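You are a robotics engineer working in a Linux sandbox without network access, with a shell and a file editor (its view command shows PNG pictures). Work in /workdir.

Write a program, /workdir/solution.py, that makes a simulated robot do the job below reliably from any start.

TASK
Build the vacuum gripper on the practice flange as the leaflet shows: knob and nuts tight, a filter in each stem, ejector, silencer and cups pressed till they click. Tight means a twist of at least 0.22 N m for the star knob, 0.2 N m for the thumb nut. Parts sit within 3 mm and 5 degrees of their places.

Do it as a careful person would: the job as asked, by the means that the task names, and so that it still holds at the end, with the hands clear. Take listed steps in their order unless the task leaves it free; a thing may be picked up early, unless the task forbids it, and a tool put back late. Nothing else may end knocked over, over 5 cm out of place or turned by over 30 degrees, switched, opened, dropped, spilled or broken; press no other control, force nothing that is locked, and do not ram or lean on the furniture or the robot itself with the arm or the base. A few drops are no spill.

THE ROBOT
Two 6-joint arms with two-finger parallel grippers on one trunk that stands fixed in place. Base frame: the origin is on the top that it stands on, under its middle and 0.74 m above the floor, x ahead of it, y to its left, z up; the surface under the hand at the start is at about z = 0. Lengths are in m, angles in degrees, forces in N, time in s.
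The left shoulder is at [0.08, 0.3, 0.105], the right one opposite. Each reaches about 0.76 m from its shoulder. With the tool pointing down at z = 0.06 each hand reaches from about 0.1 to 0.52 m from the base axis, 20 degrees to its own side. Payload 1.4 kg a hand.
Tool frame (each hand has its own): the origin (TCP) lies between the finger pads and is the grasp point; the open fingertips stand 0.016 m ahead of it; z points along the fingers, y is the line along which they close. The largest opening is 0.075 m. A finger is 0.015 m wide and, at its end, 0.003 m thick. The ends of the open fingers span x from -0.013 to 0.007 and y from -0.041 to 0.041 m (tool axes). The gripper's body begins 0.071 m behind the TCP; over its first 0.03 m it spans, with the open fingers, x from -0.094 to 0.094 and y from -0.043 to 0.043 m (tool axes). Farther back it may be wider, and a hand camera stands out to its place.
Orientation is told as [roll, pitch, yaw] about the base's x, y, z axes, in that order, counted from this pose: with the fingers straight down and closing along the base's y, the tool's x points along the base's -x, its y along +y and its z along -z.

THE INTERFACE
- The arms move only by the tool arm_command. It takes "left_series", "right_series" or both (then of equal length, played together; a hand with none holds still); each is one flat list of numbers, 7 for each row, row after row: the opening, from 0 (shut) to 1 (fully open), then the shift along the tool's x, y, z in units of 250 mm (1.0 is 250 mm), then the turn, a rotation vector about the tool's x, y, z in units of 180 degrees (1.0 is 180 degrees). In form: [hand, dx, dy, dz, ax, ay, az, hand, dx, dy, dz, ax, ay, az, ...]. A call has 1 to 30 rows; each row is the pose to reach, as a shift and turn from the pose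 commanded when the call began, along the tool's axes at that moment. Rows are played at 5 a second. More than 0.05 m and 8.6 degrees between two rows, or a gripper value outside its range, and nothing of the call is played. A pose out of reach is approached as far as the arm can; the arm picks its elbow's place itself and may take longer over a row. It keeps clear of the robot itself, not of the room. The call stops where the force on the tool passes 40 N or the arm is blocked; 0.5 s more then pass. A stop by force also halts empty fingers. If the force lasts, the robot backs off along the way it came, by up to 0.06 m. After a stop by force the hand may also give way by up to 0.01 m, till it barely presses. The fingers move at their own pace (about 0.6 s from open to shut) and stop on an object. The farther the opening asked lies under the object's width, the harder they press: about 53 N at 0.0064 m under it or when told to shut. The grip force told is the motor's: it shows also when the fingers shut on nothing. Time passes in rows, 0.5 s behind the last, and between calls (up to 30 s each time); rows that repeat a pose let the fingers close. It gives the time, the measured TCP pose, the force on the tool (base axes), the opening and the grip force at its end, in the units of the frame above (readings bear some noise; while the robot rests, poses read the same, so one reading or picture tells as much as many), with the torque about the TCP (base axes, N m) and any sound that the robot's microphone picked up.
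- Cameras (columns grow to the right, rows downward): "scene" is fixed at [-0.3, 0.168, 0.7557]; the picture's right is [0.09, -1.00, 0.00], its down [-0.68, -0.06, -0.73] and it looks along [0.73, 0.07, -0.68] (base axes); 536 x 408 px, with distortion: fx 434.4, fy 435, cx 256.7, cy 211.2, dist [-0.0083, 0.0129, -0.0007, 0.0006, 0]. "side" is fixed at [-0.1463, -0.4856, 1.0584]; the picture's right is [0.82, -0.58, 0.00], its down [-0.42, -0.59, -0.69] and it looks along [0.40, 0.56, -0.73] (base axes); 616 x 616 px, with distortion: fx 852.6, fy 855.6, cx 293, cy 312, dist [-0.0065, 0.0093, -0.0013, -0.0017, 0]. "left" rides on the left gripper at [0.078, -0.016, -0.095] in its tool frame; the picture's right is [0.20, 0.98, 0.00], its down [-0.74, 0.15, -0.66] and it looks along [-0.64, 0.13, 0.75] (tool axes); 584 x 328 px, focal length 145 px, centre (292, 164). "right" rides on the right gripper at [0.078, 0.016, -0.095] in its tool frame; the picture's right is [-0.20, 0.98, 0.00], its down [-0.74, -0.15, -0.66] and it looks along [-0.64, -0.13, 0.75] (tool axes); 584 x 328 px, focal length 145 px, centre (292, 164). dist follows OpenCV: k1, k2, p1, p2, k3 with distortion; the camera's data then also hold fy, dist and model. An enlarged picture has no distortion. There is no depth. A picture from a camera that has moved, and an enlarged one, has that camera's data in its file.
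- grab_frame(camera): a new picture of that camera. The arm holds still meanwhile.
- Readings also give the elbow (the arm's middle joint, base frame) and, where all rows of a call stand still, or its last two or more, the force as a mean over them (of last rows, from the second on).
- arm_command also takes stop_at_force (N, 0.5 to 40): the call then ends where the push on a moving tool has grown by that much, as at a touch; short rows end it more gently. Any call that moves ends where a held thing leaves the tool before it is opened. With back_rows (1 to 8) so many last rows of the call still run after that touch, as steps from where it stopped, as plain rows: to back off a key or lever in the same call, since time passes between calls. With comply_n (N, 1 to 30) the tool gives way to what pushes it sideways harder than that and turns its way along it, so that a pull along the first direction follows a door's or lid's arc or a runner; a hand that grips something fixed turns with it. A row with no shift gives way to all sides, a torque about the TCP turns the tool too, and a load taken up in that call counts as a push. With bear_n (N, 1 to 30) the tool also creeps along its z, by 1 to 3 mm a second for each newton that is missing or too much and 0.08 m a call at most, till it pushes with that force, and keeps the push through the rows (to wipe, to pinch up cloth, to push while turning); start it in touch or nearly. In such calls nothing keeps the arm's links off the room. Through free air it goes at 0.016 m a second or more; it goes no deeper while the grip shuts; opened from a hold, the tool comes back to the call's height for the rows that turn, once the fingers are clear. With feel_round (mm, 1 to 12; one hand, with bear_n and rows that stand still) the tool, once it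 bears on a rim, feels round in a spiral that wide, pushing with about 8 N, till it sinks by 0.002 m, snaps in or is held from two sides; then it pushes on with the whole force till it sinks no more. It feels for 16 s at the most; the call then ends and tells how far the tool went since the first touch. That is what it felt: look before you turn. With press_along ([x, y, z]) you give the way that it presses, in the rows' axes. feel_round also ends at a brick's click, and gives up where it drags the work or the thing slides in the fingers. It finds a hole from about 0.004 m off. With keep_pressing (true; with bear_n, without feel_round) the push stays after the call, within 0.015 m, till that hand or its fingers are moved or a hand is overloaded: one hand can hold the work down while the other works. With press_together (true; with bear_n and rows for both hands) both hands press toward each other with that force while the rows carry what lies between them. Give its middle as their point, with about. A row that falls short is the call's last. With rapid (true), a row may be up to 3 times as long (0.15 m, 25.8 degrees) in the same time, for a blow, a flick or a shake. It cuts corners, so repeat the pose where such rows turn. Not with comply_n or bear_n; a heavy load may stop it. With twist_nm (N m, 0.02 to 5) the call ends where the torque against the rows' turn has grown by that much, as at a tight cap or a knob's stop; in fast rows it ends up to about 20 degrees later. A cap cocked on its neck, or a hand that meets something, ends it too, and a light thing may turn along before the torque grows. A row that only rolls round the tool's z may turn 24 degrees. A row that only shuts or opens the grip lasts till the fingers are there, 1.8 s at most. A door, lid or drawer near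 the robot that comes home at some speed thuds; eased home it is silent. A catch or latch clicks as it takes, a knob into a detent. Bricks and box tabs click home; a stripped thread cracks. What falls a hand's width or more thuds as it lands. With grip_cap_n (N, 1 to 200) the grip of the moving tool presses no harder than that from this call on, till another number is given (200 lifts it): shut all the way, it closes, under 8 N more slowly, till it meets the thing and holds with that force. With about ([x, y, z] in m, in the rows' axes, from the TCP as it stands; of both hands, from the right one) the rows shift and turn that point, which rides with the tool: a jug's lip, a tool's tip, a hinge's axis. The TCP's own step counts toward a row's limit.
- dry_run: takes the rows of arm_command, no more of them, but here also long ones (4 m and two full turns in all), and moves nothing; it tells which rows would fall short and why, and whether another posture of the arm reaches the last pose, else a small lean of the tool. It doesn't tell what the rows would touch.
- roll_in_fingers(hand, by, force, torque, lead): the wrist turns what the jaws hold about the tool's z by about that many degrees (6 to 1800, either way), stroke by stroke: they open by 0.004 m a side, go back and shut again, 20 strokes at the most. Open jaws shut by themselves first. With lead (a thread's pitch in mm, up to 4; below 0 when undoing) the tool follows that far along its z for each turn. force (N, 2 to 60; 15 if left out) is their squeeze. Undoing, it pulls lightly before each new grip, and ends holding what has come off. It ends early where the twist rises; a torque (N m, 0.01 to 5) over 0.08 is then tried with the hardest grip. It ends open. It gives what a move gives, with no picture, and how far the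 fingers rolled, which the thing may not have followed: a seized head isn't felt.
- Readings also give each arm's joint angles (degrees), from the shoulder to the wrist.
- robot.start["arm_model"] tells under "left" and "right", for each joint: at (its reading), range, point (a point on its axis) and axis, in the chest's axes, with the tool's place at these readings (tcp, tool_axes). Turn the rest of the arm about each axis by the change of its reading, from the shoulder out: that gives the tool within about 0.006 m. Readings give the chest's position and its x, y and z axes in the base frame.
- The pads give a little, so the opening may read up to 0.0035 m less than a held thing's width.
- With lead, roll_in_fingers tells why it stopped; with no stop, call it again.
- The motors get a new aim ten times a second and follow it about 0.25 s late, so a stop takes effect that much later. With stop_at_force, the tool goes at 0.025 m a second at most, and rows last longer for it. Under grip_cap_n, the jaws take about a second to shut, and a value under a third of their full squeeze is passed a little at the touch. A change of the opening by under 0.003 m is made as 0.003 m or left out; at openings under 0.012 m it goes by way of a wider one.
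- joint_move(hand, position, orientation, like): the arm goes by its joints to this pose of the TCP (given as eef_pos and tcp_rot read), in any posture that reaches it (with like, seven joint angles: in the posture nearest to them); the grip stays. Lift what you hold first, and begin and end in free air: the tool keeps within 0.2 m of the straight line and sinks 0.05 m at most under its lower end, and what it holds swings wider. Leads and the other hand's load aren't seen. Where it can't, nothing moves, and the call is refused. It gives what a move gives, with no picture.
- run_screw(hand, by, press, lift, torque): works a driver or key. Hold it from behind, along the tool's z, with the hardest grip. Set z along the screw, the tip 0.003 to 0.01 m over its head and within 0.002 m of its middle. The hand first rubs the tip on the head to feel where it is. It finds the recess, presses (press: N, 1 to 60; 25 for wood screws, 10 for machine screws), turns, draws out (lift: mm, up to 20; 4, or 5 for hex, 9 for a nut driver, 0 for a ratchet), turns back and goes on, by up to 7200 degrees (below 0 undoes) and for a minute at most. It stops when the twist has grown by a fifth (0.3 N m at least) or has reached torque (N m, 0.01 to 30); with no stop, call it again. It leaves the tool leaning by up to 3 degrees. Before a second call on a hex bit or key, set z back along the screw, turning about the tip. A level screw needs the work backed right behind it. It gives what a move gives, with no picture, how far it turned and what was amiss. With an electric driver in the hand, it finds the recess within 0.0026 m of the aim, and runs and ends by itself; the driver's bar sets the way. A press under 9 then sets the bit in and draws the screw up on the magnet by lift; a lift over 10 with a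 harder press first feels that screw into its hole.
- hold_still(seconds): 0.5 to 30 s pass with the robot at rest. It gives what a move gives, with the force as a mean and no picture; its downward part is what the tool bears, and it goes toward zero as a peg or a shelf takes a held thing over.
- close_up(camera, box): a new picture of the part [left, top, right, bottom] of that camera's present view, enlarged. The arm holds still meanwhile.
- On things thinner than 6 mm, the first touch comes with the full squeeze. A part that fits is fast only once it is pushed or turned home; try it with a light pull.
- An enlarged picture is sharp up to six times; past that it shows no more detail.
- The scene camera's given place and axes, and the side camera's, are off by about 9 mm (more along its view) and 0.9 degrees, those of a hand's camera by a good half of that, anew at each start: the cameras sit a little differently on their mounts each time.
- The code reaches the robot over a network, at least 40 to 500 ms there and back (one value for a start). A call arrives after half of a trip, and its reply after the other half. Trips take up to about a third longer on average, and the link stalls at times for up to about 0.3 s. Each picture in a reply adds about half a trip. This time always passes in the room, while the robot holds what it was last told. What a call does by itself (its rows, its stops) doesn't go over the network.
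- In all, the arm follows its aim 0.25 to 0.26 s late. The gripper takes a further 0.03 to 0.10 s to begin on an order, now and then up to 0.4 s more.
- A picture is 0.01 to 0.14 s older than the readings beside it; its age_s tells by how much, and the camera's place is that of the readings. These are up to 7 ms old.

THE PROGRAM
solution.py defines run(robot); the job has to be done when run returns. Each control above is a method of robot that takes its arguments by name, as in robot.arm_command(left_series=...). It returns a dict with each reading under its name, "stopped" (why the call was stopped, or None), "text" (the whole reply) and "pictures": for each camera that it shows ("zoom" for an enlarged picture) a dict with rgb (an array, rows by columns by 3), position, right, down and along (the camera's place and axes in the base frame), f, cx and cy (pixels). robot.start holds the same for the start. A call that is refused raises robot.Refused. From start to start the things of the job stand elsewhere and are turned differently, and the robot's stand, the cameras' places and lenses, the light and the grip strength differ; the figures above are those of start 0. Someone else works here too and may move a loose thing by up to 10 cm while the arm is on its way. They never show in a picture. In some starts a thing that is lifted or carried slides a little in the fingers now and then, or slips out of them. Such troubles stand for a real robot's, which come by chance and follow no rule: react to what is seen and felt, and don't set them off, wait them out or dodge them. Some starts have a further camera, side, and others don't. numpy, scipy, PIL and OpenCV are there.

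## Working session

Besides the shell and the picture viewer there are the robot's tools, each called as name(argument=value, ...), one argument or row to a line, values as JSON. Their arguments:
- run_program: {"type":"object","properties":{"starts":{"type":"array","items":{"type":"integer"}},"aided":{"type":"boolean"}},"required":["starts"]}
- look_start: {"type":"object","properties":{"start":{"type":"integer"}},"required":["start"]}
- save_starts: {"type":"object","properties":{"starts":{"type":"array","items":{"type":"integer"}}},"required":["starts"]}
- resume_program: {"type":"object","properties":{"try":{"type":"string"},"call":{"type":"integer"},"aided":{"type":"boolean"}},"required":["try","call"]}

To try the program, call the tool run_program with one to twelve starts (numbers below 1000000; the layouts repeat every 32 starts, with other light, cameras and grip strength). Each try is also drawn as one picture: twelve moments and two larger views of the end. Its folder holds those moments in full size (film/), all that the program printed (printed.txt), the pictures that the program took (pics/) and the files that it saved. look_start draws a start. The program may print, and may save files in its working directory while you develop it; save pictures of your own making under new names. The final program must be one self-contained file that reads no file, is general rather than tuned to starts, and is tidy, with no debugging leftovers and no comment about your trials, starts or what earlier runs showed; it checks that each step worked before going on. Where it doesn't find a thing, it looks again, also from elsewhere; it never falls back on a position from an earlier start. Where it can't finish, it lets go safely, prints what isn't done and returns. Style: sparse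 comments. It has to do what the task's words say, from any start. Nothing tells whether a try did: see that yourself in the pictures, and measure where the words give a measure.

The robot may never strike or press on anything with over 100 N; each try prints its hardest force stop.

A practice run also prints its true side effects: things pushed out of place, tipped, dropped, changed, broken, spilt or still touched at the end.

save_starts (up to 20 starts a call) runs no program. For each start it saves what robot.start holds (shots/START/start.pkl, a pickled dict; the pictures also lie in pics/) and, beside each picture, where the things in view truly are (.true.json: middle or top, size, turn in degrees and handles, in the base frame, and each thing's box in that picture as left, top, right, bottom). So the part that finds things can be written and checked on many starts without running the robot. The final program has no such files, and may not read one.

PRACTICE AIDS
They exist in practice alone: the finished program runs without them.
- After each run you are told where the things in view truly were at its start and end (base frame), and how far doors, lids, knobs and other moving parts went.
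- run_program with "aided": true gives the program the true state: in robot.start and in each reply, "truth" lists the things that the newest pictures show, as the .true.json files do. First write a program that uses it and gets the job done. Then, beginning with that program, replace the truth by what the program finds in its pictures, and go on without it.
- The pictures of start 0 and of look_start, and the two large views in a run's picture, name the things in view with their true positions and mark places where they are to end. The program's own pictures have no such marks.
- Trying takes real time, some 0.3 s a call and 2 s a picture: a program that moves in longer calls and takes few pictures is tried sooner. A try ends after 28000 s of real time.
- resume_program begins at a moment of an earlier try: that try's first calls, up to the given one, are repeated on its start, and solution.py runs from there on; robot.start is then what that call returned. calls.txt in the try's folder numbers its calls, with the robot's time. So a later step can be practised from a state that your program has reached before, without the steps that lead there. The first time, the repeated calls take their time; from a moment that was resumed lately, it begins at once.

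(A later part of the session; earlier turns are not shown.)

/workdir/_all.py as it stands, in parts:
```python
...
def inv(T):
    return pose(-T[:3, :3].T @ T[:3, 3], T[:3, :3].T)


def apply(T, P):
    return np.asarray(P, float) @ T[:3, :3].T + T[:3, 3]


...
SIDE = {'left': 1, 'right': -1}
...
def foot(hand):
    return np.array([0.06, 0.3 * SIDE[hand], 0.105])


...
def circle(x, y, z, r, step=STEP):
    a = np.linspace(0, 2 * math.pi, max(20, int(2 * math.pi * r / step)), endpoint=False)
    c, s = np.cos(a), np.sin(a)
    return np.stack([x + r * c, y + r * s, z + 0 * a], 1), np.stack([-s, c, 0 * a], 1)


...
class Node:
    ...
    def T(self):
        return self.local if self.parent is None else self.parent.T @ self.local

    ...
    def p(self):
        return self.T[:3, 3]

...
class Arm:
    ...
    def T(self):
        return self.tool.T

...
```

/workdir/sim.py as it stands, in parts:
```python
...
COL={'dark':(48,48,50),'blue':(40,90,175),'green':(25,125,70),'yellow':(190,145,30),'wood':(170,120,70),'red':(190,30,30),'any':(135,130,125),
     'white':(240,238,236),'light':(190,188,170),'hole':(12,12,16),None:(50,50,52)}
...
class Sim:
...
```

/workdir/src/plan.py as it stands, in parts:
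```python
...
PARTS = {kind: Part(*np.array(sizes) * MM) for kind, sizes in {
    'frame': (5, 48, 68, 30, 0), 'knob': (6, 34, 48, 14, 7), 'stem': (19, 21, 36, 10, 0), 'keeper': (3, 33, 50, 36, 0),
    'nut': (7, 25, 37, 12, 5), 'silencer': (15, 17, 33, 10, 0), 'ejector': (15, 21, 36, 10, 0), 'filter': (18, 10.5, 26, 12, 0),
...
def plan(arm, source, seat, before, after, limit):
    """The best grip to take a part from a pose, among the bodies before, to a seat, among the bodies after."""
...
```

```bash
cd /workdir; cat src/job.py src/dbg.py
```

```text
# ---------------------------------------------------------------- the job

STEMS = [(i * STEM_AT[0], j * STEM_AT[1]) for i, j in CORNERS]
STUDS = [(-STUD_AT, 0), (STUD_AT, 0)]

# The leaflet's steps: the part, its places on the frame and its height over the frame's underside (mm).
STEPS = [('frame', [(0, 0)], 0), ('knob', [(0, 0)], FRAME_THICK), ('stem', STEMS, FRAME_THICK), ('keeper', STUDS, FRAME_THICK + COLLAR),
         ('nut', STUDS, FRAME_THICK + COLLAR + KEEPER_THICK), ('silencer', [(-PORT_AT, 0)], FRAME_THICK),
         ('ejector', [(PORT_AT, 0)], FRAME_THICK), ('filter', STEMS, FRAME_THICK + 28), ('cup', STEMS, FRAME_THICK + 32)]
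ORDER = [kind for kind, *_ in STEPS]


def find_flange(cell):
    cameras = [arm.camera for arm in cell.arms] + cell.fixed
    views = [cell.view(camera, cell.robot.start['pictures'][camera.name]) for camera in cameras]
    for inward in (0, 35, -25, None):
        for view in views:
            for T in candidates(cell, view, 'flange', 3):
                if confirm(cell, view.camera, 'flange', T):
                    return cell.things[-1]
        if inward is not None:
            for arm in cell.arms:
                arm.play([np.radians([-SIDE[arm.hand] * inward, -10, 95, 85, 0, 0])] * 2)
            views = (cell.snap(camera) for camera in cameras)
    raise Trouble('the flange is nowhere to be seen')


def park(arm):
    """Folds an arm up, and turns it outward if there is room."""
    folded = np.r_[arm.aim[0], TUCKED[1], 0]
    arm.play([np.r_[arm.aim[0], TUCKED[1, 0], arm.aim[2:]], folded])
    room = Room(arm, [t.body() for t in arm.cell.things])
    way = np.linspace(folded, np.r_[SIDE[arm.hand] * math.pi / 2, folded[1:]], 12)
    if all(room.crowding(q, arm.tool.model(q), OPENING, (0.08, 0.08)) < 0.1 for q in way):
        arm.play(way[-1:])


class Builder(Worker):
    def __init__(self, cell, flange):
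        super().__init__(cell, min(cell.arms, key=lambda arm: arm.away(flange.p)))
        self.seats = []
        for kind, places, z in STEPS:
            seats = [Seat(kind, pose(np.array([x, y, FLANGE_TOP + z]) * MM), flange, PARTS[kind].entry, True) for x, y in places]
            self.seats += sorted(seats, key=lambda seat: -self.arm.away(seat.p))

    def prepare(self):
        arm = self.arm
        park(next(a for a in self.cell.arms if a is not arm))
        self.overlook(apply(self.fitted[0].T, [0, -0.12, 0]))
        for width in (0.05, OPENING):
            arm.set_width(width)
            self.cell.look(arm.camera, apply(arm.T, [-0.01, 0, 0]), 0.055, things=arm.fingers)
        self.search()

    def ahead(self, part, seat):
        """The bodies that will stand around when a part is due for a seat."""
        step = ORDER.index(seat.kind)
        return ([t.body() for t in self.cell.things if t is not part and (t in self.fitted or t.kind not in ORDER[:step + 1])]
                + [Body(s.kind, s.T) for s in self.seats if s is not seat and not s.part and ORDER.index(s.kind) <= step])

    def move(self, part, seat):
        self.take(part, seat.grip.hold)
        self.lift(part)
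        self.insert(part, seat)

    def set_aside(self, part, seat):
        """Stands a part where it can be taken to its seat from. False if there is no such place."""
        now, then = self.bodies(part), self.ahead(part, seat)
        for T in free_spots(self.arm, part, now + [Body(s.kind, s.T) for s in self.seats])[:40]:
            spot = Seat(part.kind, T)
            if plan(self.arm, T, seat, then, then, 0.6).cost < math.inf:
                spot.grip = plan(self.arm, part.T, spot, now, now, 0.85)
                if spot.grip.cost < math.inf:
                    note('set aside', part.kind, show(part.T), '->', show(T), '%.2f' % spot.grip.cost)
                    self.move(part, spot)
                    self.leave(spot)
                    self.let_go(part.kind)
                    self.look(part)
                    return True
        return False

    def make_room(self):
        """Clears away parts that the growing gripper would put out of the hand's reach."""
        for part in sorted(self.loose(), key=lambda t: -t.shape.top):
            seat = next((s for s in self.seats if s.kind == part.kind), None)
            if seat and part.kind not in OBLONG and np.linalg.norm(part.p - self.seats[0].p) < 0.25:
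                then = self.ahead(part, seat)
                if plan(self.arm, part.T, seat, then, then, 0.65).cost == math.inf:
                    self.set_aside(part, seat)

    def choose(self, seat):
        """A part for the seat, brought within reach if need be; sets the seat's grip."""
        for _ in range(4):
            if not self.loose(seat.kind):
                self.search()
                self.restock()
            parts = sorted(self.loose(seat.kind), key=lambda t: self.arm.away(t.p))
            if not parts:
                raise Trouble(f'no {seat.kind} is to be seen')
            for limit in (0.7, 0.95):
                grips = [plan(self.arm, t.T, seat, self.bodies(t), self.bodies(t), limit) for t in parts]
                seat.grip, part = min(zip(grips, parts), key=lambda pair: pair[0].cost)
                if seat.grip.cost < math.inf:
                    note('chose', part.kind, show(part.T), 'cost %.2f tilt %.0f' % (seat.grip.cost, 180 - math.degrees(lean_of(seat.grip.hold))), 'stroke %.0f' % math.degrees(seat.grip.stroke))
                    return part
                if limit < 0.9 and any(self.bring_near(t, seat) for t in parts):
                    break
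            else:
                break
        raise Trouble(f'no {seat.kind} can be brought to its place')

    def bring_near(self, part, seat):
        way = plan_drag(self.arm, part, seat, self.bodies(part)) if part.kind == 'keeper' else None
        if way:
            note('drag', show(part.T), way[0], np.degrees(way[1:]))
            self.drag(part, *way)
        return bool(way) or self.set_aside(part, seat)

    def inspect(self, seat):
        """Checks that the part stands in its seat; the seats above it then go by it."""
        part, play = seat.part, spread(1, 4, 3, 2 * (seat.kind in OBLONG))
        support = self.look(part, 0.03, play=play) or 0
        if support < SEEN:
            self.overlook(seat.p, seat.p[2] + 0.09)
            support = max(self.look(part, camera=camera, play=play) or 0 for camera in [self.arm.camera] + self.cell.fixed)
        miss = inv(seat.T) @ part.T
        note('inspect', part.kind, '%.2f' % support, show(miss))
        if support < UNSEEN or np.linalg.norm(miss[:3, 3]) > 0.0028 or lean_of(miss) > 0.07:
            if support < UNSEEN or part.kind not in THREADS:
                self.fitted.remove(part)
                seat.part = None
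            if support < UNSEEN:
                self.lose(part)
            raise Trouble(f'the {part.kind} does not sit right')
        local = pose([*part.local[:2, 3], seat.local[2, 3]], rz(yaw_of(part.local)))
        self.cell.belief.attach(part, seat.parent, local, spread(0.25, 0.15, 0.2, 0.8 * (seat.kind in OBLONG)))
        for above in self.seats[self.seats.index(seat) + 1:]:
            if part.kind == 'frame' or part.kind == 'stem' and np.linalg.norm((above.p - seat.p)[:2]) < 0.005:
                above.local, above.parent = inv(seat.T @ pose(R=rz(seat.grip.turn))) @ above.T, part

    def fill(self, seat):
        if seat.part:
            self.take(seat.part, seat.grip.hold)
        else:
            if seat is self.seats[0]:
                self.make_room()
            part = self.choose(seat)
            self.move(part, seat)
            seat.part = part
            self.fitted.append(part)
        if seat.kind in THREADS:
            self.screw(seat)
        elif seat.kind in SNAPS:
            self.press(seat)
        else:
            self.leave(seat)
        self.let_go(seat.kind)
        if seat.kind == 'knob':
            self.cell.belief.loosen(seat.parent, spread(0.2, 0, 0, 1.5))
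        self.inspect(seat)
        seat.done = True

    def recover(self, seat):
        """Frees the hand after a mishap: a part that is still held goes back to where it came from."""
        arm = self.arm
        part, arm.held = arm.held, None
        arm.play([arm.aim] * 2)
        if part and arm.width < 0.6 * PARTS[part.kind].width:
            self.cell.forget(part)
        elif part:
            arm.held = part
            try:
                if part is not seat.part:
                    arm.rise(0.03)
                    self.insert(part, self.home)
            finally:
                self.leave(seat if part is seat.part else self.home)
        arm.set_width(max(arm.width + 0.008, PARTS[seat.kind].opening))
        arm.rise(0.04)

    def build(self):
        for seat in self.seats:
            checkpoint(self, seat)
            for _ in range(6):
                if seat.done:
                    break
                try:
                    self.fill(seat)
                except Trouble as trouble:
                    print(f'{seat.kind}: {trouble}')
                    note('TROUBLE', trouble)
                    with contextlib.suppress(Trouble):
                        self.recover(seat)
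            if not seat.done:
                raise Trouble(f'the {seat.kind} could not be fitted')

    def withdraw(self):
        arm = self.arm
        arm.play(Room(arm, self.bodies()).route(np.r_[arm.aim[0], TUCKED[0], 0]), OPENING)


def run(robot):
    cell, builder = Cell(robot), None
    try:
        builder = Builder(cell, find_flange(cell))
        builder.prepare()
        builder.build()
        print('The gripper is built.')
    except Trouble as trouble:
        missing = [seat.kind for seat in builder.seats if not seat.done] if builder else ORDER
        print(f'Giving up: {trouble}. Not fitted: {", ".join(missing)}.')
    if builder:
        with contextlib.suppress(Trouble):
            builder.withdraw()


import pickle, sys, types, os, time, traceback
np.set_printoptions(precision=2, suppress=True, linewidth=250)
LOG, NOTES, KEEP = [], None, True


def note(*a):
    print(f'[{SPY.n} {SPY.clock:.0f}]', *a, file=NOTES, flush=True)


class Spy:
    def __init__(self, robot):
        self.robot, self.n, self.start, self.Refused, self.truth, self.clock = robot, 0, robot.start, robot.Refused, {}, 0
        self.text = open('texts.txt', 'w')

    def __getattr__(self, name):
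        def call(**a):
            r = getattr(self.robot, name)(**a)
            self.n += 1
            self.clock = r.get('clock', self.clock)
            if KEEP:
                slim = {k: v for k, v in r.items() if k != 'pictures'}
                slim['pictures'] = {c: dict(p, rgb=cv2.imencode('.png', p['rgb'])[1]) for c, p in (r.get('pictures') or {}).items()}
                LOG.append((self.n, name, a, slim))
            if r.get('truth'): self.truth = r['truth']
            lines = [l for l in r['text'].split('\n') if not l.startswith(('left_', 'right_', 'chest', 'clock', 'truth', 'left joints', 'right joints'))]
            print(self.n, r.get('clock'), name, {k: v for k, v in a.items() if 'series' not in k}, r['stopped'], ' | '.join(lines)[:600], file=self.text, flush=True)
            if r.get('heard') or r['stopped']: note('HEARD' if r.get('heard') else 'STOP', r.get('heard'), r['stopped'])
            return r
        return call


class Dump(pickle.Pickler):
    def persistent_id(self, o):
        if isinstance(o, Spy): return ('spy', '')
        if isinstance(o, Shape): return ('shape', [k for k, v in SHAPES.items() if v is o][0])
        if isinstance(o, type) and globals().get(o.__name__) is o: return ('class', o.__name__)


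class Load(pickle.Unpickler):
    def persistent_load(self, p):
        return SPY if p[0] == 'spy' else SHAPES[p[1]] if p[0] == 'shape' else globals()[p[1]]


def checkpoint(builder, seat):
    if seat.done: return
    for c in builder.cell.belief.nodes:
        if isinstance(c, Camera): c.lens.rgb = c.lens.image = c.lens.blocked = None; c.lens.slopes = {}
    if KEEP:
        with open(f'ck_{SPY.n}.pkl', 'wb') as f: Dump(f).dump(builder)
    note('=====', seat.kind, builder.seats.index(seat), 'real %.0f' % (time.time() - T0), 'cpu %.0f' % time.process_time())


def restore(run, n):
    SPY.n = n
    return Load(open(f'/workdir/runs/{run}/ck_{n}.pkl', 'rb')).load()


def draw(fit, things):
    name = ' '.join(f'{t.kind[:4]}{int(s * 100)}/{n}' for t, s, n in zip(things, fit.support, fit.count) if n >= 12)
    note('   look', fit.view.camera.name, name, 'x2 %.0f' % (fit.x @ fit.x), '' if fit.sound() else 'UNSOUND')
    if not KEEP: return
    os.makedirs('fits', exist_ok=True)
    im = cv2.resize(fit.view.rgb[:, :, ::-1].copy(), None, fx=1.5, fy=1.5, interpolation=cv2.INTER_CUBIC)
    uv = fit.samples()[0]
    found = getattr(fit, 'found', [])
    for u, f in zip(uv, found if len(found) == len(uv) else np.zeros(len(uv), bool)):
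        cv2.circle(im, tuple(int(x) for x in np.round(((u + 0.5) * 1.5 - 0.5) * 16)), 10, (0, 255, 255) if f else (255, 0, 255), -1, cv2.LINE_AA, 4)
    cv2.putText(im, f'{SPY.n} {name}', (4, 16), 0, 0.5, (0, 0, 255), 1)
    k = 0
    while os.path.exists(f'fits/{SPY.n:04d}_{k}.jpg'): k += 1
    cv2.imwrite(f'fits/{SPY.n:04d}_{k}.jpg', im)


def show(T):
    return f'{np.round(T[:3, 3] * 1e3, 1)} {np.round(np.degrees(Rotation.from_matrix(T[:3, :3]).as_euler("xyz")), 1)}'


main = run


def run(robot):
    global SPY, NOTES, T0
    NOTES, SPY, T0 = open('notes.txt', 'w'), Spy(robot), time.time()
    try:
        main(SPY)
    except Exception:
        print(traceback.format_exc()[-1500:])
    finally:
        pickle.dump(LOG, open('log.pkl', 'wb'))
        print('calls', SPY.n, 'real', round(time.time() - T0), 'cpu', round(time.process_time()))
```

```bash
cd /workdir; cat sim.py
```

```text
"""Offline stand-in for the robot: sliced rendering, ideal contacts. python3 sim.py [mock] [slip] starts..."""
import sys, os, pickle, time, types, math, numpy as np, cv2
os.environ.setdefault('OMP_NUM_THREADS','1'); cv2.setNumThreads(1)
FILES=('kin','shapes','vision','world','room','arm','find','plan','skills','job','dbg')
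src=''.join(open(f'/workdir/src/{n}.py').read() for n in FILES)
allf=f'/tmp/all_{os.getpid()}.py'; open(allf,'w').write(src)
g={'__name__':'sol'}; exec(compile(src,allf,'exec'),g)
globals().update({k:v for k,v in g.items() if k not in('run','main','__name__','load','draw','note')})
lay=pickle.load(open('/workdir/lay.pkl','rb')); found=pickle.load(open('/workdir/found.pkl','rb'))
COL={'dark':(48,48,50),'blue':(40,90,175),'green':(25,125,70),'yellow':(190,145,30),'wood':(170,120,70),'red':(190,30,30),'any':(135,130,125),
     'white':(240,238,236),'light':(190,188,170),'hole':(12,12,16),None:(50,50,52)}
TABLE=(196,195,188)
def slices(shape,kind):
    out=[]
    for s in shape.solids:
        zs=np.linspace(s.z0,s.z1,2+int((s.z1-s.z0)/(0.0004 if s.z1-s.z0<0.06 and not isinstance(s,Slab) else 0.001)))
        for z in zs:
            a=np.linspace(0,2*np.pi,28,endpoint=False)
            if isinstance(s,Round): r=np.interp(z,s.z,s.r); P=np.c_[s.x+r*np.cos(a),s.y+r*np.sin(a),z+0*a]
            elif isinstance(s,Slab):
                a=a+0.01; P=np.c_[s.centre[0]+np.sign(np.cos(a))*(s.half[0]-s.corner)+s.corner*np.cos(a),s.centre[1]+np.sign(np.sin(a))*(s.half[1]-s.corner)+s.corner*np.sin(a),z+0*a]
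            else:
                x0,x1,y0,y1=(np.interp(z,s.z,q) for q in s.sides); P=np.repeat([[x0,y0,z],[x1,y0,z],[x1,y1,z],[x0,y1,z]],7,0)
            c=np.array(COL[s.cue] if s.cue or kind not in('stem','silencer','ejector') else COL['any'])*(1.0 if z==zs[-1] else 0.8)
            out.append((P,c,z))
    for k,(cue,P,_,_) in enumerate(shape.marks):
        if cue=='any' and kind!='keeper': continue
        top=max(P[0,2],0.04 if kind=='stem' else 0)
        P=P[np.linspace(0,len(P)-1,28).astype(int)]; out.append((P,np.array((150,150,145) if cue=='any' else COL[cue]),top+1e-5*(k+1)))
    return np.array([o[0] for o in out]),np.array([o[1] for o in out]),np.array([o[2] for o in out])
SL={k:slices(v,k) for k,v in SHAPES.items() if k not in('wall','leaflet','plinth')}
class Obj:
    def __init__(s,kind,T): s.kind,s.T,s.seat,s.h,s.tight,s.click,s.shape=kind,T,None,0,0,False,SHAPES[kind]
    p=property(lambda s:s.T[:3,3])
class Refused(Exception): pass
class Hand: pass
def Tz(c,yaw,z): return pose([c[0],c[1],z],rz(math.radians(yaw)))
class Sim:
    Refused=Refused
    def __init__(s,n,mock,flags=()):
        s.rng=rng=np.random.default_rng(n); s.mock=mock; s.flags=flags; n%=32; s.t=0; s.events=[]; s.pics=0; s.worst={}
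        L=lay[n]; st=s.st=pickle.load(open(f'/workdir/shots/{n}/start.pkl','rb')); s.objs=[]
        F=pose(L['flange'][:3,3]*[1,1,0],rz(yaw_of(L['flange']))); s.flange=Obj('flange',F); s.objs.append(s.flange)
        for t in L['things']:
            k={'gripper frame':'frame','keeper plate':'keeper','star knob':'knob','suction cup':'cup'}.get(t['name'])
            if k: s.objs.append(Obj(k,Tz(t['centre'],t['yaw'],0.012 if k=='keeper' else 0)))
        rid=[t for t in L['things'] if t['name'] in('cup stem','filter')]; yaw=[t['yaw'] for t in rid if t['name']=='cup stem'][0]
        c=np.mean([t['centre'] for t in rid],0); T=Tz(c,yaw,0)@pose([0.024,0,0]); s.tray=Obj('tray',T); s.objs.append(s.tray)
        for k,at in POCKETS: s.objs.append(Obj(k,T@pose(np.array(at)*MM)))
        nuts=[T[:3,3] for k,T in found.get(n,[]) if k=='nut'] or [apply(F,p) for p in ({5:[(0.18,-0.15,0),(0.3,-0.16,0)],20:[(0.24,-0.16,0),(0.36,-0.13,0)]}[n])]
        for p in nuts: s.objs.append(Obj('nut',pose(p*[1,1,0])))
        s.seats=[(k,F@pose(np.array([x,y,FLANGE_TOP+z])*MM)) for k,pl,z in STEPS for x,y in pl]
        e=0 if mock else 1; s.hands={}
        for h in SIDE:
            H=s.hands[h]=Hand(); H.name=h; H.cmd=pose(st[h+'_eef_pos'],rpy_to_R(st[h+'_tcp_rot'])); H.q=inverse(h,H.cmd); H.width=0.0749; H.held=None; H.force=np.zeros(3); H.twist=0; H.hook=None
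            H.tool=Tool(h,H.cmd,H.q); x=rng.normal(size=30)*e; x[24:]=0; H.tool.correct(H.tool.first_spread()@x*0.8); H.T=H.tool.T
            H.mount=inv(H.cmd)@View(st['pictures'][h]).T; H.true_mount=nudged(H.mount,e*rng.normal(size=6)*np.diag(spread(3,3,0.35,0.35)))
            H.sag=e*np.radians([0,0.6,0.4,0.3,0,0]); H.cmd=forward(h,H.q-H.sag)
        s.fixed={c:nudged(View(st['pictures'][c]).T,e*rng.normal(size=6)*np.diag(spread(5,5,0.5,0.5))) for c in('side','scene') if c in st['pictures']}
        s.start=s.reply(); s.start['pictures']={c:s.picture(c) for c in st['pictures']}
    def event(s,*a):
        s.events.append(f'[{g["SPY"].n+1}] '+' '.join(map(str,a))); g['note']('SIM',*a)
    def picture(s,cam,box=None):
        p=s.st['pictures'][cam]; h,w=p['rgb'].shape[:2]; f,cx,cy=p['f'],p['cx'],p['cy']
        if box: k=min(w/(box[2]-box[0]),h/(box[3]-box[1])); f,cx,cy=f*k,(cx-box[0])*k,(cy-box[1])*k
        if cam in s.hands: H=s.hands[cam]; told,T=forward(cam,H.q)@H.mount,H.T@H.true_mount
        else: told,T=View(p).T if False else pose(p['position'],np.array([p['right'],p['down'],p['along']]).T),s.fixed[cam]
        out=dict(position=told[:3,3],right=told[:3,0],down=told[:3,1],along=told[:3,2],f=f,cx=cx,cy=cy)
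        if s.mock: out['rgb']=np.full((h,w,3),190,np.uint8); return out
        im=np.empty((2*h,2*w,3),np.uint8); im[:]=TABLE; back=inv(T); polys=[]
        bodies=[(o.kind,o.T) for o in s.objs]
        for H in s.hands.values(): bodies+=[('finger+',H.T@pose([0,H.width/2,0])),('finger-',H.T@pose([0,-H.width/2,0])),('palm',H.T)]
        for kind,B in bodies:
            P,col,z=SL[kind]; C=apply(back@B,P); uv=(C[...,:2]/np.maximum(C[...,2:],1e-3)*f+[cx,cy])*2-0.5
            ok=(C[...,2].min(1)>0.01)&(uv.max(1)>0).all(1)&(uv.min(1)<[2*w,2*h]).all(1)
            hz=B[2,3]+z*B[2,2]
            mid=uv.mean(1,keepdims=True); d=uv-mid; uv=mid+d*np.maximum(0,1-0.5/(np.linalg.norm(d,axis=2,keepdims=True)+1e-6))
            polys+=[(hz[i],np.clip(uv[i]*16,-5e5,5e5).round().astype(np.int32),col[i].tolist()) for i in np.flatnonzero(ok)]
        for H in s.hands.values():
            if H.name==cam: continue
            for b in np.vstack(link_balls(H.name,H.q)):
                C=apply(back,b[:3])
                if C[2]>0.1: a=np.linspace(0,6.28,16)[:,None]; polys.append((b[2],np.clip((((C[:2]+0.85*b[3]*np.hstack([np.cos(a),np.sin(a)]))/C[2]*f+[cx,cy])*2-0.5)*16,-5e5,5e5).astype(np.int32),(70,70,72)))
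        polys.sort(key=lambda p:p[0])
        for _,uv,c in polys: cv2.fillConvexPoly(im,uv,c,8,4)
        im=cv2.GaussianBlur(cv2.resize(im,(w,h),interpolation=cv2.INTER_AREA).astype(np.float32),(0,0),0.7)+s.rng.normal(0,2,(h,w,1)).astype(np.float32)
        out['rgb']=im.clip(0,255).astype(np.uint8); return out
    def grab_frame(s,camera): s.t+=0.4; s.pics+=1; return dict(pictures={camera:s.picture(camera)},text='',stopped=None)
    def close_up(s,camera,box): s.t+=0.4; s.pics+=1; return dict(pictures={'zoom':s.picture(camera,box)},text='',stopped=None)
    def reply(s,**k):
        r=dict(stopped=None,text='',clock=round(s.t,1),pictures={})
        for h,H in s.hands.items():
            T=forward(h,H.q); q=np.degrees(H.q); z=SIDE[h]
            r.update({h+'_eef_pos':T[:3,3].tolist(),h+'_tcp_rot':Rotation.from_matrix(T[:3,:3]@DOWN.T).as_euler('xyz',degrees=True).tolist(),
                      h+'_wrist_force':H.force.tolist(),h+'_wrist_torque':[0,0,H.twist+s.rng.normal()*0.05],h+'_gripper_width':H.width,h+'_gripper_force':0,
                      h+'_joint angles':[-z*q[0],q[1],0,q[2],q[3],90+z*q[4],z*q[5]]})
        r.update(k); return r
    def holes(s,o): return [(T,PARTS[k].entry,True) for k,T in s.seats if k==o.kind]+[(s.tray.T@pose(np.array(at)*MM),0.01,False) for k,at in POCKETS if k==o.kind]
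    def support(s,o,T):
        for S,entry,final in s.holes(o):
            d=np.linalg.norm((T[:3,3]-S[:3,3])[:2])
            if o.seat is not None and np.allclose(S,o.seat):
                if T[2,3]>S[2,3]+entry+0.002: o.seat=None
                else: return S[2,3]+o.h
            if d<0.02 and T[2,3]>S[2,3]-0.015:
                turn=abs(wrap(yaw_of(T)-yaw_of(S))); turn=min(turn,np.pi-turn) if o.kind=='keeper' else turn if o.kind=='frame' else 0
                if d<(0.004 if o.kind=='cup' else 0.0015) and turn<0.04 and lean_of(T)<0.1:
                    if T[2,3]<S[2,3]+entry: o.seat=S; o.h=PARTS[o.kind].rest if final else 0; o.final=final; return S[2,3]+o.h
                    return S[2,3]
                return S[2,3]+entry
        return min(-o.shape.bottom+(0.012 if o.kind=='keeper' and getattr(o,'rest',True) else 0),1)
    def place(s,H,q):
        H.q=q; H.tool.set_reading(forward(H.name,q),q); H.T=H.tool.T
    def row(s,H,cmd,grip,o_,last):
        qc=inverse(H.name,cmd)
        if qc is None or (qc<LOW-0.03).any() or (qc>HIGH+0.03).any(): s.event('out of reach',None if qc is None else np.degrees(qc).round()); return 'out of reach'
        H.cmd=cmd; fr=FRICTION; qc=qc+H.sag; before=H.T; qc=H.qf=qc if last else qc+0.3*np.clip(getattr(H,'qf',qc)-qc,-0.04,0.04)
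        s.place(H,qc+np.clip(getattr(H,'free',H.q)-qc,-fr,fr)); H.free=H.q; H.force=np.zeros(3); o=H.held; stop=None; press=None
        if o:
            T=H.T@H.local; pen=s.support(o,T)-T[2,3]
            if o.seat is not None and o.final and o.kind in THREADS:
                if o.h<PARTS[o.kind].rest-0.0005 and pen<-0.012: s.event('pulled on thread')
                d=-wrap(math.atan2(H.T[1,1],H.T[0,1])-math.atan2(before[1,1],before[0,1]))
                if o.h>0: o.h=max(0,o.h-d*THREADS[o.kind][0]/2/np.pi); H.twist=0.03
                elif d>0.01: o.tight=min(0.75,o.tight+d*0.8); H.twist=o.tight; stop='the torque grew' if o.tight>o_.get('twist_nm',9) else None
                elif d<-0.02: H.twist=0
            press=o
        else:
            pen=0; tip=apply(H.T,[0,0,0.013])
            for b in s.objs:
                if b.kind in SNAPS and b.seat is not None and H.width<2*b.shape.radius-0.008 and np.linalg.norm((tip-b.p)[:2])<0.008: pen=b.p[2]+b.shape.top-tip[2]; press=b
            tip=apply(H.T,HOOK); pen=max(pen,-tip[2]-0.001)
        if pen>0:
            H.force=np.array([0,0,pen*520]); q=inverse(H.name,raised(forward(H.name,H.q),pen*0.8)); T=H.T; s.place(H,q); H.T=raised(T,pen)
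            if press and press.kind in SNAPS and press.seat is not None and press.final and not press.click and H.force[2]>14 and not (o and 'weak' in s.flags): press.click=True; s.heard='snap'
        if o:
            o.T=H.T@H.local
            if o.seat is not None: o.T=pose([*o.seat[:2,3],o.seat[2,3]+o.h if o.kind in THREADS and o.h<PARTS[o.kind].rest else o.T[2,3]],o.T[:3,:3])
            if o.kind=='keeper' and o.T[2,3]>0.03: o.rest=False
            if 'slide' in s.flags and o.seat is None and s.rng.random()<0.004: H.local=nudged(H.local,np.r_[s.rng.normal()*0.002,0,0.002,0,s.rng.normal()*0.07,0]); s.event('(slide)',o.kind)
        want=grip*OPENING
        if o and want>PARTS[o.kind].width+0.001: s.drop(H)
        if not H.held:
            for b in s.objs:
                if b.kind in PARTS and want<PARTS[b.kind].width<=H.width+0.002:
                    tip=apply(H.T,[0,0,0.012]); L=apply(inv(H.T),[*b.p[:2],tip[2]])
                    if b.p[2]-0.004<tip[2]<b.p[2]+min(b.shape.top,0.04)-0.002 and abs(L[0])<0.012 and abs(L[1])<H.width/2 and not(b.kind in('frame','keeper','stem') and b.seat is not None and b.final and any(x.seat is not None and x.final and x.p[2]>b.p[2] and np.linalg.norm((x.p-b.p)[:2])<0.004 for x in s.objs)):
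                        H.held=b; H.local=inv(H.T)@b.T; H.local[1,3]=0; want=PARTS[b.kind].width
                        if b.kind in('frame','keeper'): c=H.local[:3,1 if b.kind=='frame' else 0]; H.local[:3,:3]=rot(np.cross(c,[0,np.sign(c[1]),0]))@H.local[:3,:3]
                        break
            H.width=want
        tip=apply(H.T,HOOK)
        if not H.held and H.width<0.003:
            if H.hook is None:
                for b in s.objs:
                    for k in(-1,1):
                        if b.kind=='keeper' and tip[2]<b.p[2]+0.004 and np.linalg.norm((apply(b.T,[0,k*0.05,0])-tip)[:2])<0.009: H.hook=(b,tip.copy())
            elif tip[2]>H.hook[0].p[2]+0.009: H.hook=None
            else:
                b,t0=H.hook; d=(b.p-tip)*[1,1,0]; far=np.linalg.norm(tip-t0)
                if np.linalg.norm(d)>0.06: b.T=pose(tip*[1,1,0]+0.06*unit(d)+UP*(b.p[2] if far<0.1 else 0),rz(math.atan2(d[1],d[0])+np.pi/2)); b.rest=b.p[2]>0.005
        s.watch(H,press)
        return stop
    def drop(s,H):
        o,H.held=H.held,None; z=s.support(o,o.T); H.twist=0
        if o.seat is not None: o.T=pose(o.seat[:3,3]+o.h*UP,o.seat[:3,:3] if o.kind in OBLONG else np.eye(3))
        else:
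            if o.T[2,3]-z>0.006 or z>0.025: s.event('DROPPED',o.kind,show(o.T))
            o.T=pose([*o.p[:2],z],rz(yaw_of(o.T)))
    def watch(s,H,but):
        other=[x for x in s.hands.values() if x is not H][0]
        furn=[Body('plinth',pose(foot(h)*[1,1,0])) for h in SIDE]+[Body('leaflet',s.flange.T@LEAFLET),Body('wall',s.flange.T@WALL)]
        dummy=types.SimpleNamespace(hand=H.name); dummy.cell=types.SimpleNamespace(furniture=lambda:furn,arms=[types.SimpleNamespace(balls=lambda:np.vstack([*link_balls(other.name,other.q),placed(other.T,body_balls(other.name))]))])
        objs=[o for o in s.objs if o is not H.held and o is not but and not(H.hook and o is H.hook[0]) and not(H.width<0.003 and o.kind=='keeper' and np.linalg.norm(o.p-H.T[:3,3])<0.075)]
        room=Room(dummy,objs); names=[o.kind for o in objs+furn for _ in o.shape.solids]; names+=['robot']*(len(room.sizes)-len(names))
        fin=FINGER_BALLS+[0,H.width/2,0,0]; fin=placed(H.T,np.vstack([fin,fin*[1,-1,1,1]])); body=np.vstack([placed(H.T,body_balls(H.name)),link_balls(H.name,H.q)[1]])
        groups=[('finger',fin),('body',body)]
        if H.held and H.held.seat is None and all(np.linalg.norm((H.held.p-S[:3,3])[:2])>0.008 for S,_,_ in s.holes(H.held)): P=apply(H.held.T,H.held.shape.points); groups.append(('load',np.c_[P,0*P[:,0]]))
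        for what,B in groups:
            G=room.gaps(B).min(1); k=G.argmin()
            if G[k]<(0.004 if what=='body' else -0.0003):
                key=(what,names[k],int(s.t/15))
                if key not in s.worst: s.event('touch',what,names[k],'%.1f'%(G[k]*1e3),'held' if H.held else '',H.held and H.held.kind)
                s.worst[key]=1
        if (body[:,2]-body[:,3]).min()<0.002 and ('table',int(s.t/15)) not in s.worst: s.worst['table',int(s.t/15)]=1; s.event('touch body table')
    def arm_command(s,left_series=None,right_series=None,**o):
        H=s.hands['left' if left_series else 'right']; rows=np.array(left_series or right_series).reshape(-1,7); c0=H.cmd; last=c0; k=3 if o.get('rapid') else 1; s.heard=None
        assert 1<=len(rows)<=30 and (rows[:,0]>=0).all() and (rows[:,0]<=1).all()
        Ts=[c0@pose(r[1:4]*0.25,rot(r[4:]*np.pi)) for r in rows]
        for T in Ts:
            d=gap(last,T); last=T
            if np.linalg.norm(d[:3])>0.05*k or np.linalg.norm(d[3:])>math.radians(8.6)*k: raise Refused(f'row too long {d}')
        s.t+=0.8; stop=None; w=H.width
        for r,T in zip(rows,Ts):
            s.t+=0.2; stop=s.row(H,T,r[0],o,T is Ts[-1])
            if stop: H.cmd=forward(H.name,H.q); break
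        if abs(w-H.width)>0.002 and len(rows)<3: s.t+=0.5
        if 'move' in s.flags and not H.held and s.t>60:
            for b in s.objs:
                if b.kind in('cup','knob','nut','frame') and b.seat is None and not hasattr(b,'moved') and np.linalg.norm(b.p-H.T[:3,3])<0.09 and H.T[2,3]>0.05:
                    b.moved=1; room=Room(types.SimpleNamespace(hand='left',cell=types.SimpleNamespace(furniture=lambda:[],arms=[])),[x for x in s.objs if x is not b])
                    for _ in range(30):
                        T=pose(b.p+np.r_[s.rng.uniform(-0.07,0.07,2),0],b.T[:3,:3])
                        if room.clearance(apply(T,b.shape.points)).min()>0.03 and apply(inv(s.flange.T),T[:3,3])[1]>-0.22: b.T=T; s.event('(moved)',b.kind); break
        return s.reply(stopped=stop,heard=s.heard)
    def result(s):
        bad=[k for k,S in s.seats if not any(o.kind==k and o.seat is not None and np.allclose(o.seat,S) and o.h<0.001 and (k not in THREADS or o.tight>0.25) and (k not in SNAPS or o.click) for o in s.objs)]
        return bad
def mock_vision(sim):
    def match(cell,view,suspect=None,play=None,things=None):
        out={}
        for t in things or cell.in_view(view,0.3):
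            near=[o for o in sim.objs if o.kind==t.kind and np.linalg.norm(o.p-t.p)<0.015]
            out[t]=1.0*bool(near) if not things else 1.0
            if near:
                T=near[0].T; a=yaw_of(t.T)-yaw_of(T); a=round(a/np.pi)*np.pi if t.kind in OBLONG else a
                T=T@pose(R=rz(a)); t.local=T if t.parent is None else inv(t.parent.T)@T
        return out
    def cands(cell,view,kind,most=4):
        return [o.T for o in sim.objs if o.kind==kind and all(np.linalg.norm(o.p-t.p)>0.015 for t in cell.all(kind)) and view.free(view.project(o.p))]
    g['Cell'].match=match; g['candidates']=cands; g['confirm']=lambda cell,camera,kind,T: cell.add(kind,T.copy(),None,spread(1))
if __name__=='__main__':
    flags=[a for a in sys.argv[1:] if not a.isdigit()]
    for n in [int(a) for a in sys.argv[1:] if a.isdigit()]:
        d=f'/tmp/s/{n}'; os.system(f'rm -rf {d}; mkdir -p {d}'); os.chdir(d); t0=time.time()
        g['KEEP']='keep' in flags; sim=Sim(n,'mock' in flags,flags)
        if sim.mock: mock_vision(sim)
        print(f'--- {n}',flush=True); g['run'](sim)
        N=open('notes.txt').read()
        print(f'{n}: sim {sim.t:.0f}s pics {sim.pics} aside {N.count("set aside")} drags {N.count("] drag [")and sum(1 for l in N.splitlines() if "] drag" in l and l.count("[")>4)} BAD {sim.result()}',sim.events[:12],flush=True)
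```

```bash
cd /workdir; export OMP_NUM_THREADS=1; (python3 sim.py mock 0 1 > /tmp/a.txt 2>&1 &) ; python3 sim.py mock 2 3 > /tmp/b.txt 2>&1; sleep 8; cat /tmp/a.txt /tmp/b.txt | cut -c1-900; grep -n -B3 -A12 "drag \[" /tmp/s/0/notes.txt | head -70
```

```text
--- 0
keeper: the fingers missed the keeper
keeper: the fingers missed the keeper
keeper: the fingers missed the keeper
keeper: the fingers missed the keeper
keeper: the fingers missed the keeper
keeper: the fingers missed the keeper
Giving up: the keeper could not be fitted. Not fitted: keeper, keeper, nut, nut, silencer, ejector, filter, filter, filter, filter, cup, cup, cup, cup.
calls 283 real 8 cpu 8
0: sim 466s pics 67 aside 1 drags 1 BAD ['keeper', 'keeper', 'nut', 'nut', 'silencer', 'ejector', 'filter', 'filter', 'filter', 'filter', 'cup', 'cup', 'cup', 'cup'] ['[1] touch finger leaflet -1.7  None', '[225] touch body stem 2.9  None']
--- 1
keeper: no keeper can be brought to its place
keeper: no keeper can be brought to its place
keeper: no keeper can be brought to its place
keeper: no keeper can be brought to its place
keeper: no keeper can be brought to its place
keeper: no keeper can be brought to its place
Giving up: the keeper could not be fitted. Not fitted: keeper, keeper, nut, nut, silencer, ejector, filter, filter, filter, filter, cup, cup, cup, cup.
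calls 239 real 29 cpu 37
1: sim 405s pics 57 aside 2 drags 0 BAD ['keeper', 'keeper', 'nut', 'nut', 'silencer', 'ejector', 'filter', 'filter', 'filter', 'filter', 'cup', 'cup', 'cup', 'cup'] ['[1] touch finger leaflet -5.9  None', '[1] touch body leaflet 2.0  None']
--- 2
keeper: no keeper can be brought to its place
keeper: no keeper can be brought to its place
keeper: no keeper can be brought to its place
keeper: no keeper can be brought to its place
keeper: no keeper can be brought to its place
keeper: no keeper can be brought to its place
Giving up: the keeper could not be fitted. Not fitted: keeper, keeper, nut, nut, silencer, ejector, filter, filter, filter, filter, cup, cup, cup, cup.
calls 227 real 29 cpu 29
2: sim 384s pics 53 aside 1 drags 0 BAD ['keeper', 'keeper', 'nut', 'nut', 'silencer', 'ejector', 'filter', 'filter', 'filter', 'filter', 'cup', 'cup', 'cup', 'cup'] ['[1] touch finger leaflet -0.4  None']
--- 3
filter: the fingers missed the filter
filter: the fingers missed the filter
filter: the fingers missed the filter
filter: the fingers missed the filter
filter: the fingers missed the filter
filter: the fingers missed the filter
Giving up: the filter could not be fitted. Not fitted: filter, cup, cup, cup, cup.
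calls 531 real 13 cpu 43
3: sim 955s pics 123 aside 0 drags 0 BAD ['filter', 'cup', 'cup', 'cup', 'cup'] ['[320] touch finger nut -0.4  None', '[389] touch finger stem -3.9 held silencer', '[482] touch finger filter -2.1  None', '[491] touch finger filter -2.2  None', '[501] touch finger filter -2.2  None', '[518] touch finger filter -2.2  None', '[527] touch finger filter -2.2  None']
99-[204 357]   at [-0.1  0.1 -0.9] [ 0.1  0.  28. ] [0.   0.   2.26]
100-[208 362] inspect stem 1.00 [-0.  0.  0.] [ 0.  0. 28.]
101-[208 362] ===== keeper 6 real 7 cpu 7
102:[208 362] drag [754. 437.  12.] [  0.   0. -47.] [-0.17  0.06 -0.  ] [ 47. -60.]
103-[208 362] route [(0, 3), (3, 7)] cost 15 worst 0.31
104:[216 377] drag [702.73 410.72   4.  ] [702.8  410.53   4.2 ] [0. 0. 0.]
105:[217 379] drag [684.07 417.92   0.5 ] [683.87 417.55   0.37] [0. 0. 0.]
106:[218 380] drag [665.41 425.12   0.5 ] [665.58 424.83   0.72] [0. 0. 0.]
107:[219 382] drag [646.75 432.32   0.5 ] [646.85 432.08   0.52] [0. 0. 0.]
108:[220 384] drag [628.09 439.53   0.5 ] [628.19 439.26   0.5 ] [0. 0. 0.]
109:[221 385] drag [609.43 446.73   0.5 ] [609.53 446.47   0.49] [0. 0. 0.]
110:[222 387] drag [590.77 453.93   0.5 ] [590.88 453.69   0.49] [0. 0. 0.]
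111:[223 388] drag [572.12 461.13   0.5 ] [572.22 460.89   0.49] [0. 0. 0.]
112:[224 390] drag [553.46 468.33   0.5 ] [553.57 468.1    0.49] [0. 0. 0.]
113-[224 390] SIM touch body stem 2.9  None
114-[226 394] route [(0, 7)] cost 9 worst 0.17
115-[228 396] found keeper left [609.2 451.    0. ] [ 0.   0.  73.9]
116-[228 396] chose keeper [609.2 451.    0. ] [ 0.   0.  73.9] cost 0.35 tilt 37 stroke 0
117-[228 396] route [(0, 7)] cost 5 worst 0.00
118-[233 402] take keeper [-0.12  0.36 -0.14] [0. 0. 0.]
119-[234 404] TROUBLE the fingers missed the keeper
120-[237 408] chose keeper [609.2 451.    0. ] [ 0.   0.  73.9] cost 0.35 tilt 37 stroke 0
121-[237 408] route [(0, 7)] cost 1 worst 0.00
122-[242 414] take keeper [-0.12  0.36 -0.13] [0. 0. 0.]
123-[243 415] TROUBLE the fingers missed the keeper
124-[246 420] chose keeper [609.2 451.    0. ] [ 0.   0.  73.9] cost 0.35 tilt 37 stroke 0
```

```bash
cd /workdir; python3 - <<'E'
import re
s=open('sim.py').read()
s=s.replace("if b.p[2]-0.004<tip[2]<b.p[2]+min(b.shape.top,0.04)-0.002 and abs(L[0])<0.012","if b.p[2]-0.004<min(apply(H.T,[[-0.0064,0,0.013],[0.0055,0,0.013]])[:,2])<b.p[2]+min(b.shape.top,0.04)-0.003 and abs(L[0])<0.012")
open('sim.py','w').write(s)
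s=open('src/plan.py').read()
s=s.replace("'keeper': (3, 33, 50, 36, 0)","'keeper': (1.5, 33, 50, 36, 0)")
open('src/plan.py','w').write(s)
E
cat > top.py <<'E'
"""top view of the layouts in the flange's frame"""
import sys; sys.argv=sys.argv[:1]+sys.argv[1:]
import sim; from sim import *
def top(S,size=500,objs=None):
    im=np.full((size*3//4,size,3),235,np.uint8); back=inv(S.flange.T); k=size/1.2
    def px(P): Q=apply(back,P); return np.c_[size/2+Q[:,0]*k, size*0.3-Q[:,1]*k]
    for o in sorted(objs or S.objs,key=lambda o:o.T[2,3]):
        for s in o.shape.solids:
            cv2.fillConvexPoly(im,cv2.convexHull((px(apply(o.T,s.outline[0]))*16).astype(np.int32)),COL[s.cue][::-1],cv2.LINE_AA,4)
    for h in SIDE:
        c=px(foot(h)[None])[0]
        for r in (0.045,0.6,0.7): cv2.circle(im,tuple(int(v) for v in c),int(r*k),(200,0,200),1)
    c=px(np.zeros((1,3)))[0]; cv2.circle(im,tuple(int(v) for v in c),int(0.05*k),(0,0,0),1)
    return im
if __name__=='__main__':
    ims=[]
    for n in map(int,sys.argv[1:]):
        im=top(Sim(n,True)); cv2.putText(im,str(n),(5,20),0,0.7,(0,0,0),2); ims.append(im)
    while len(ims)%4: ims.append(ims[0]*0)
    cv2.imwrite('/workdir/v/top.png',np.vstack([np.hstack(ims[i:i+4]) for i in range(0,len(ims),4)]))
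E
rm -f v/*.png; python3 top.py $(seq 0 15)
```

```text
(no output)
```

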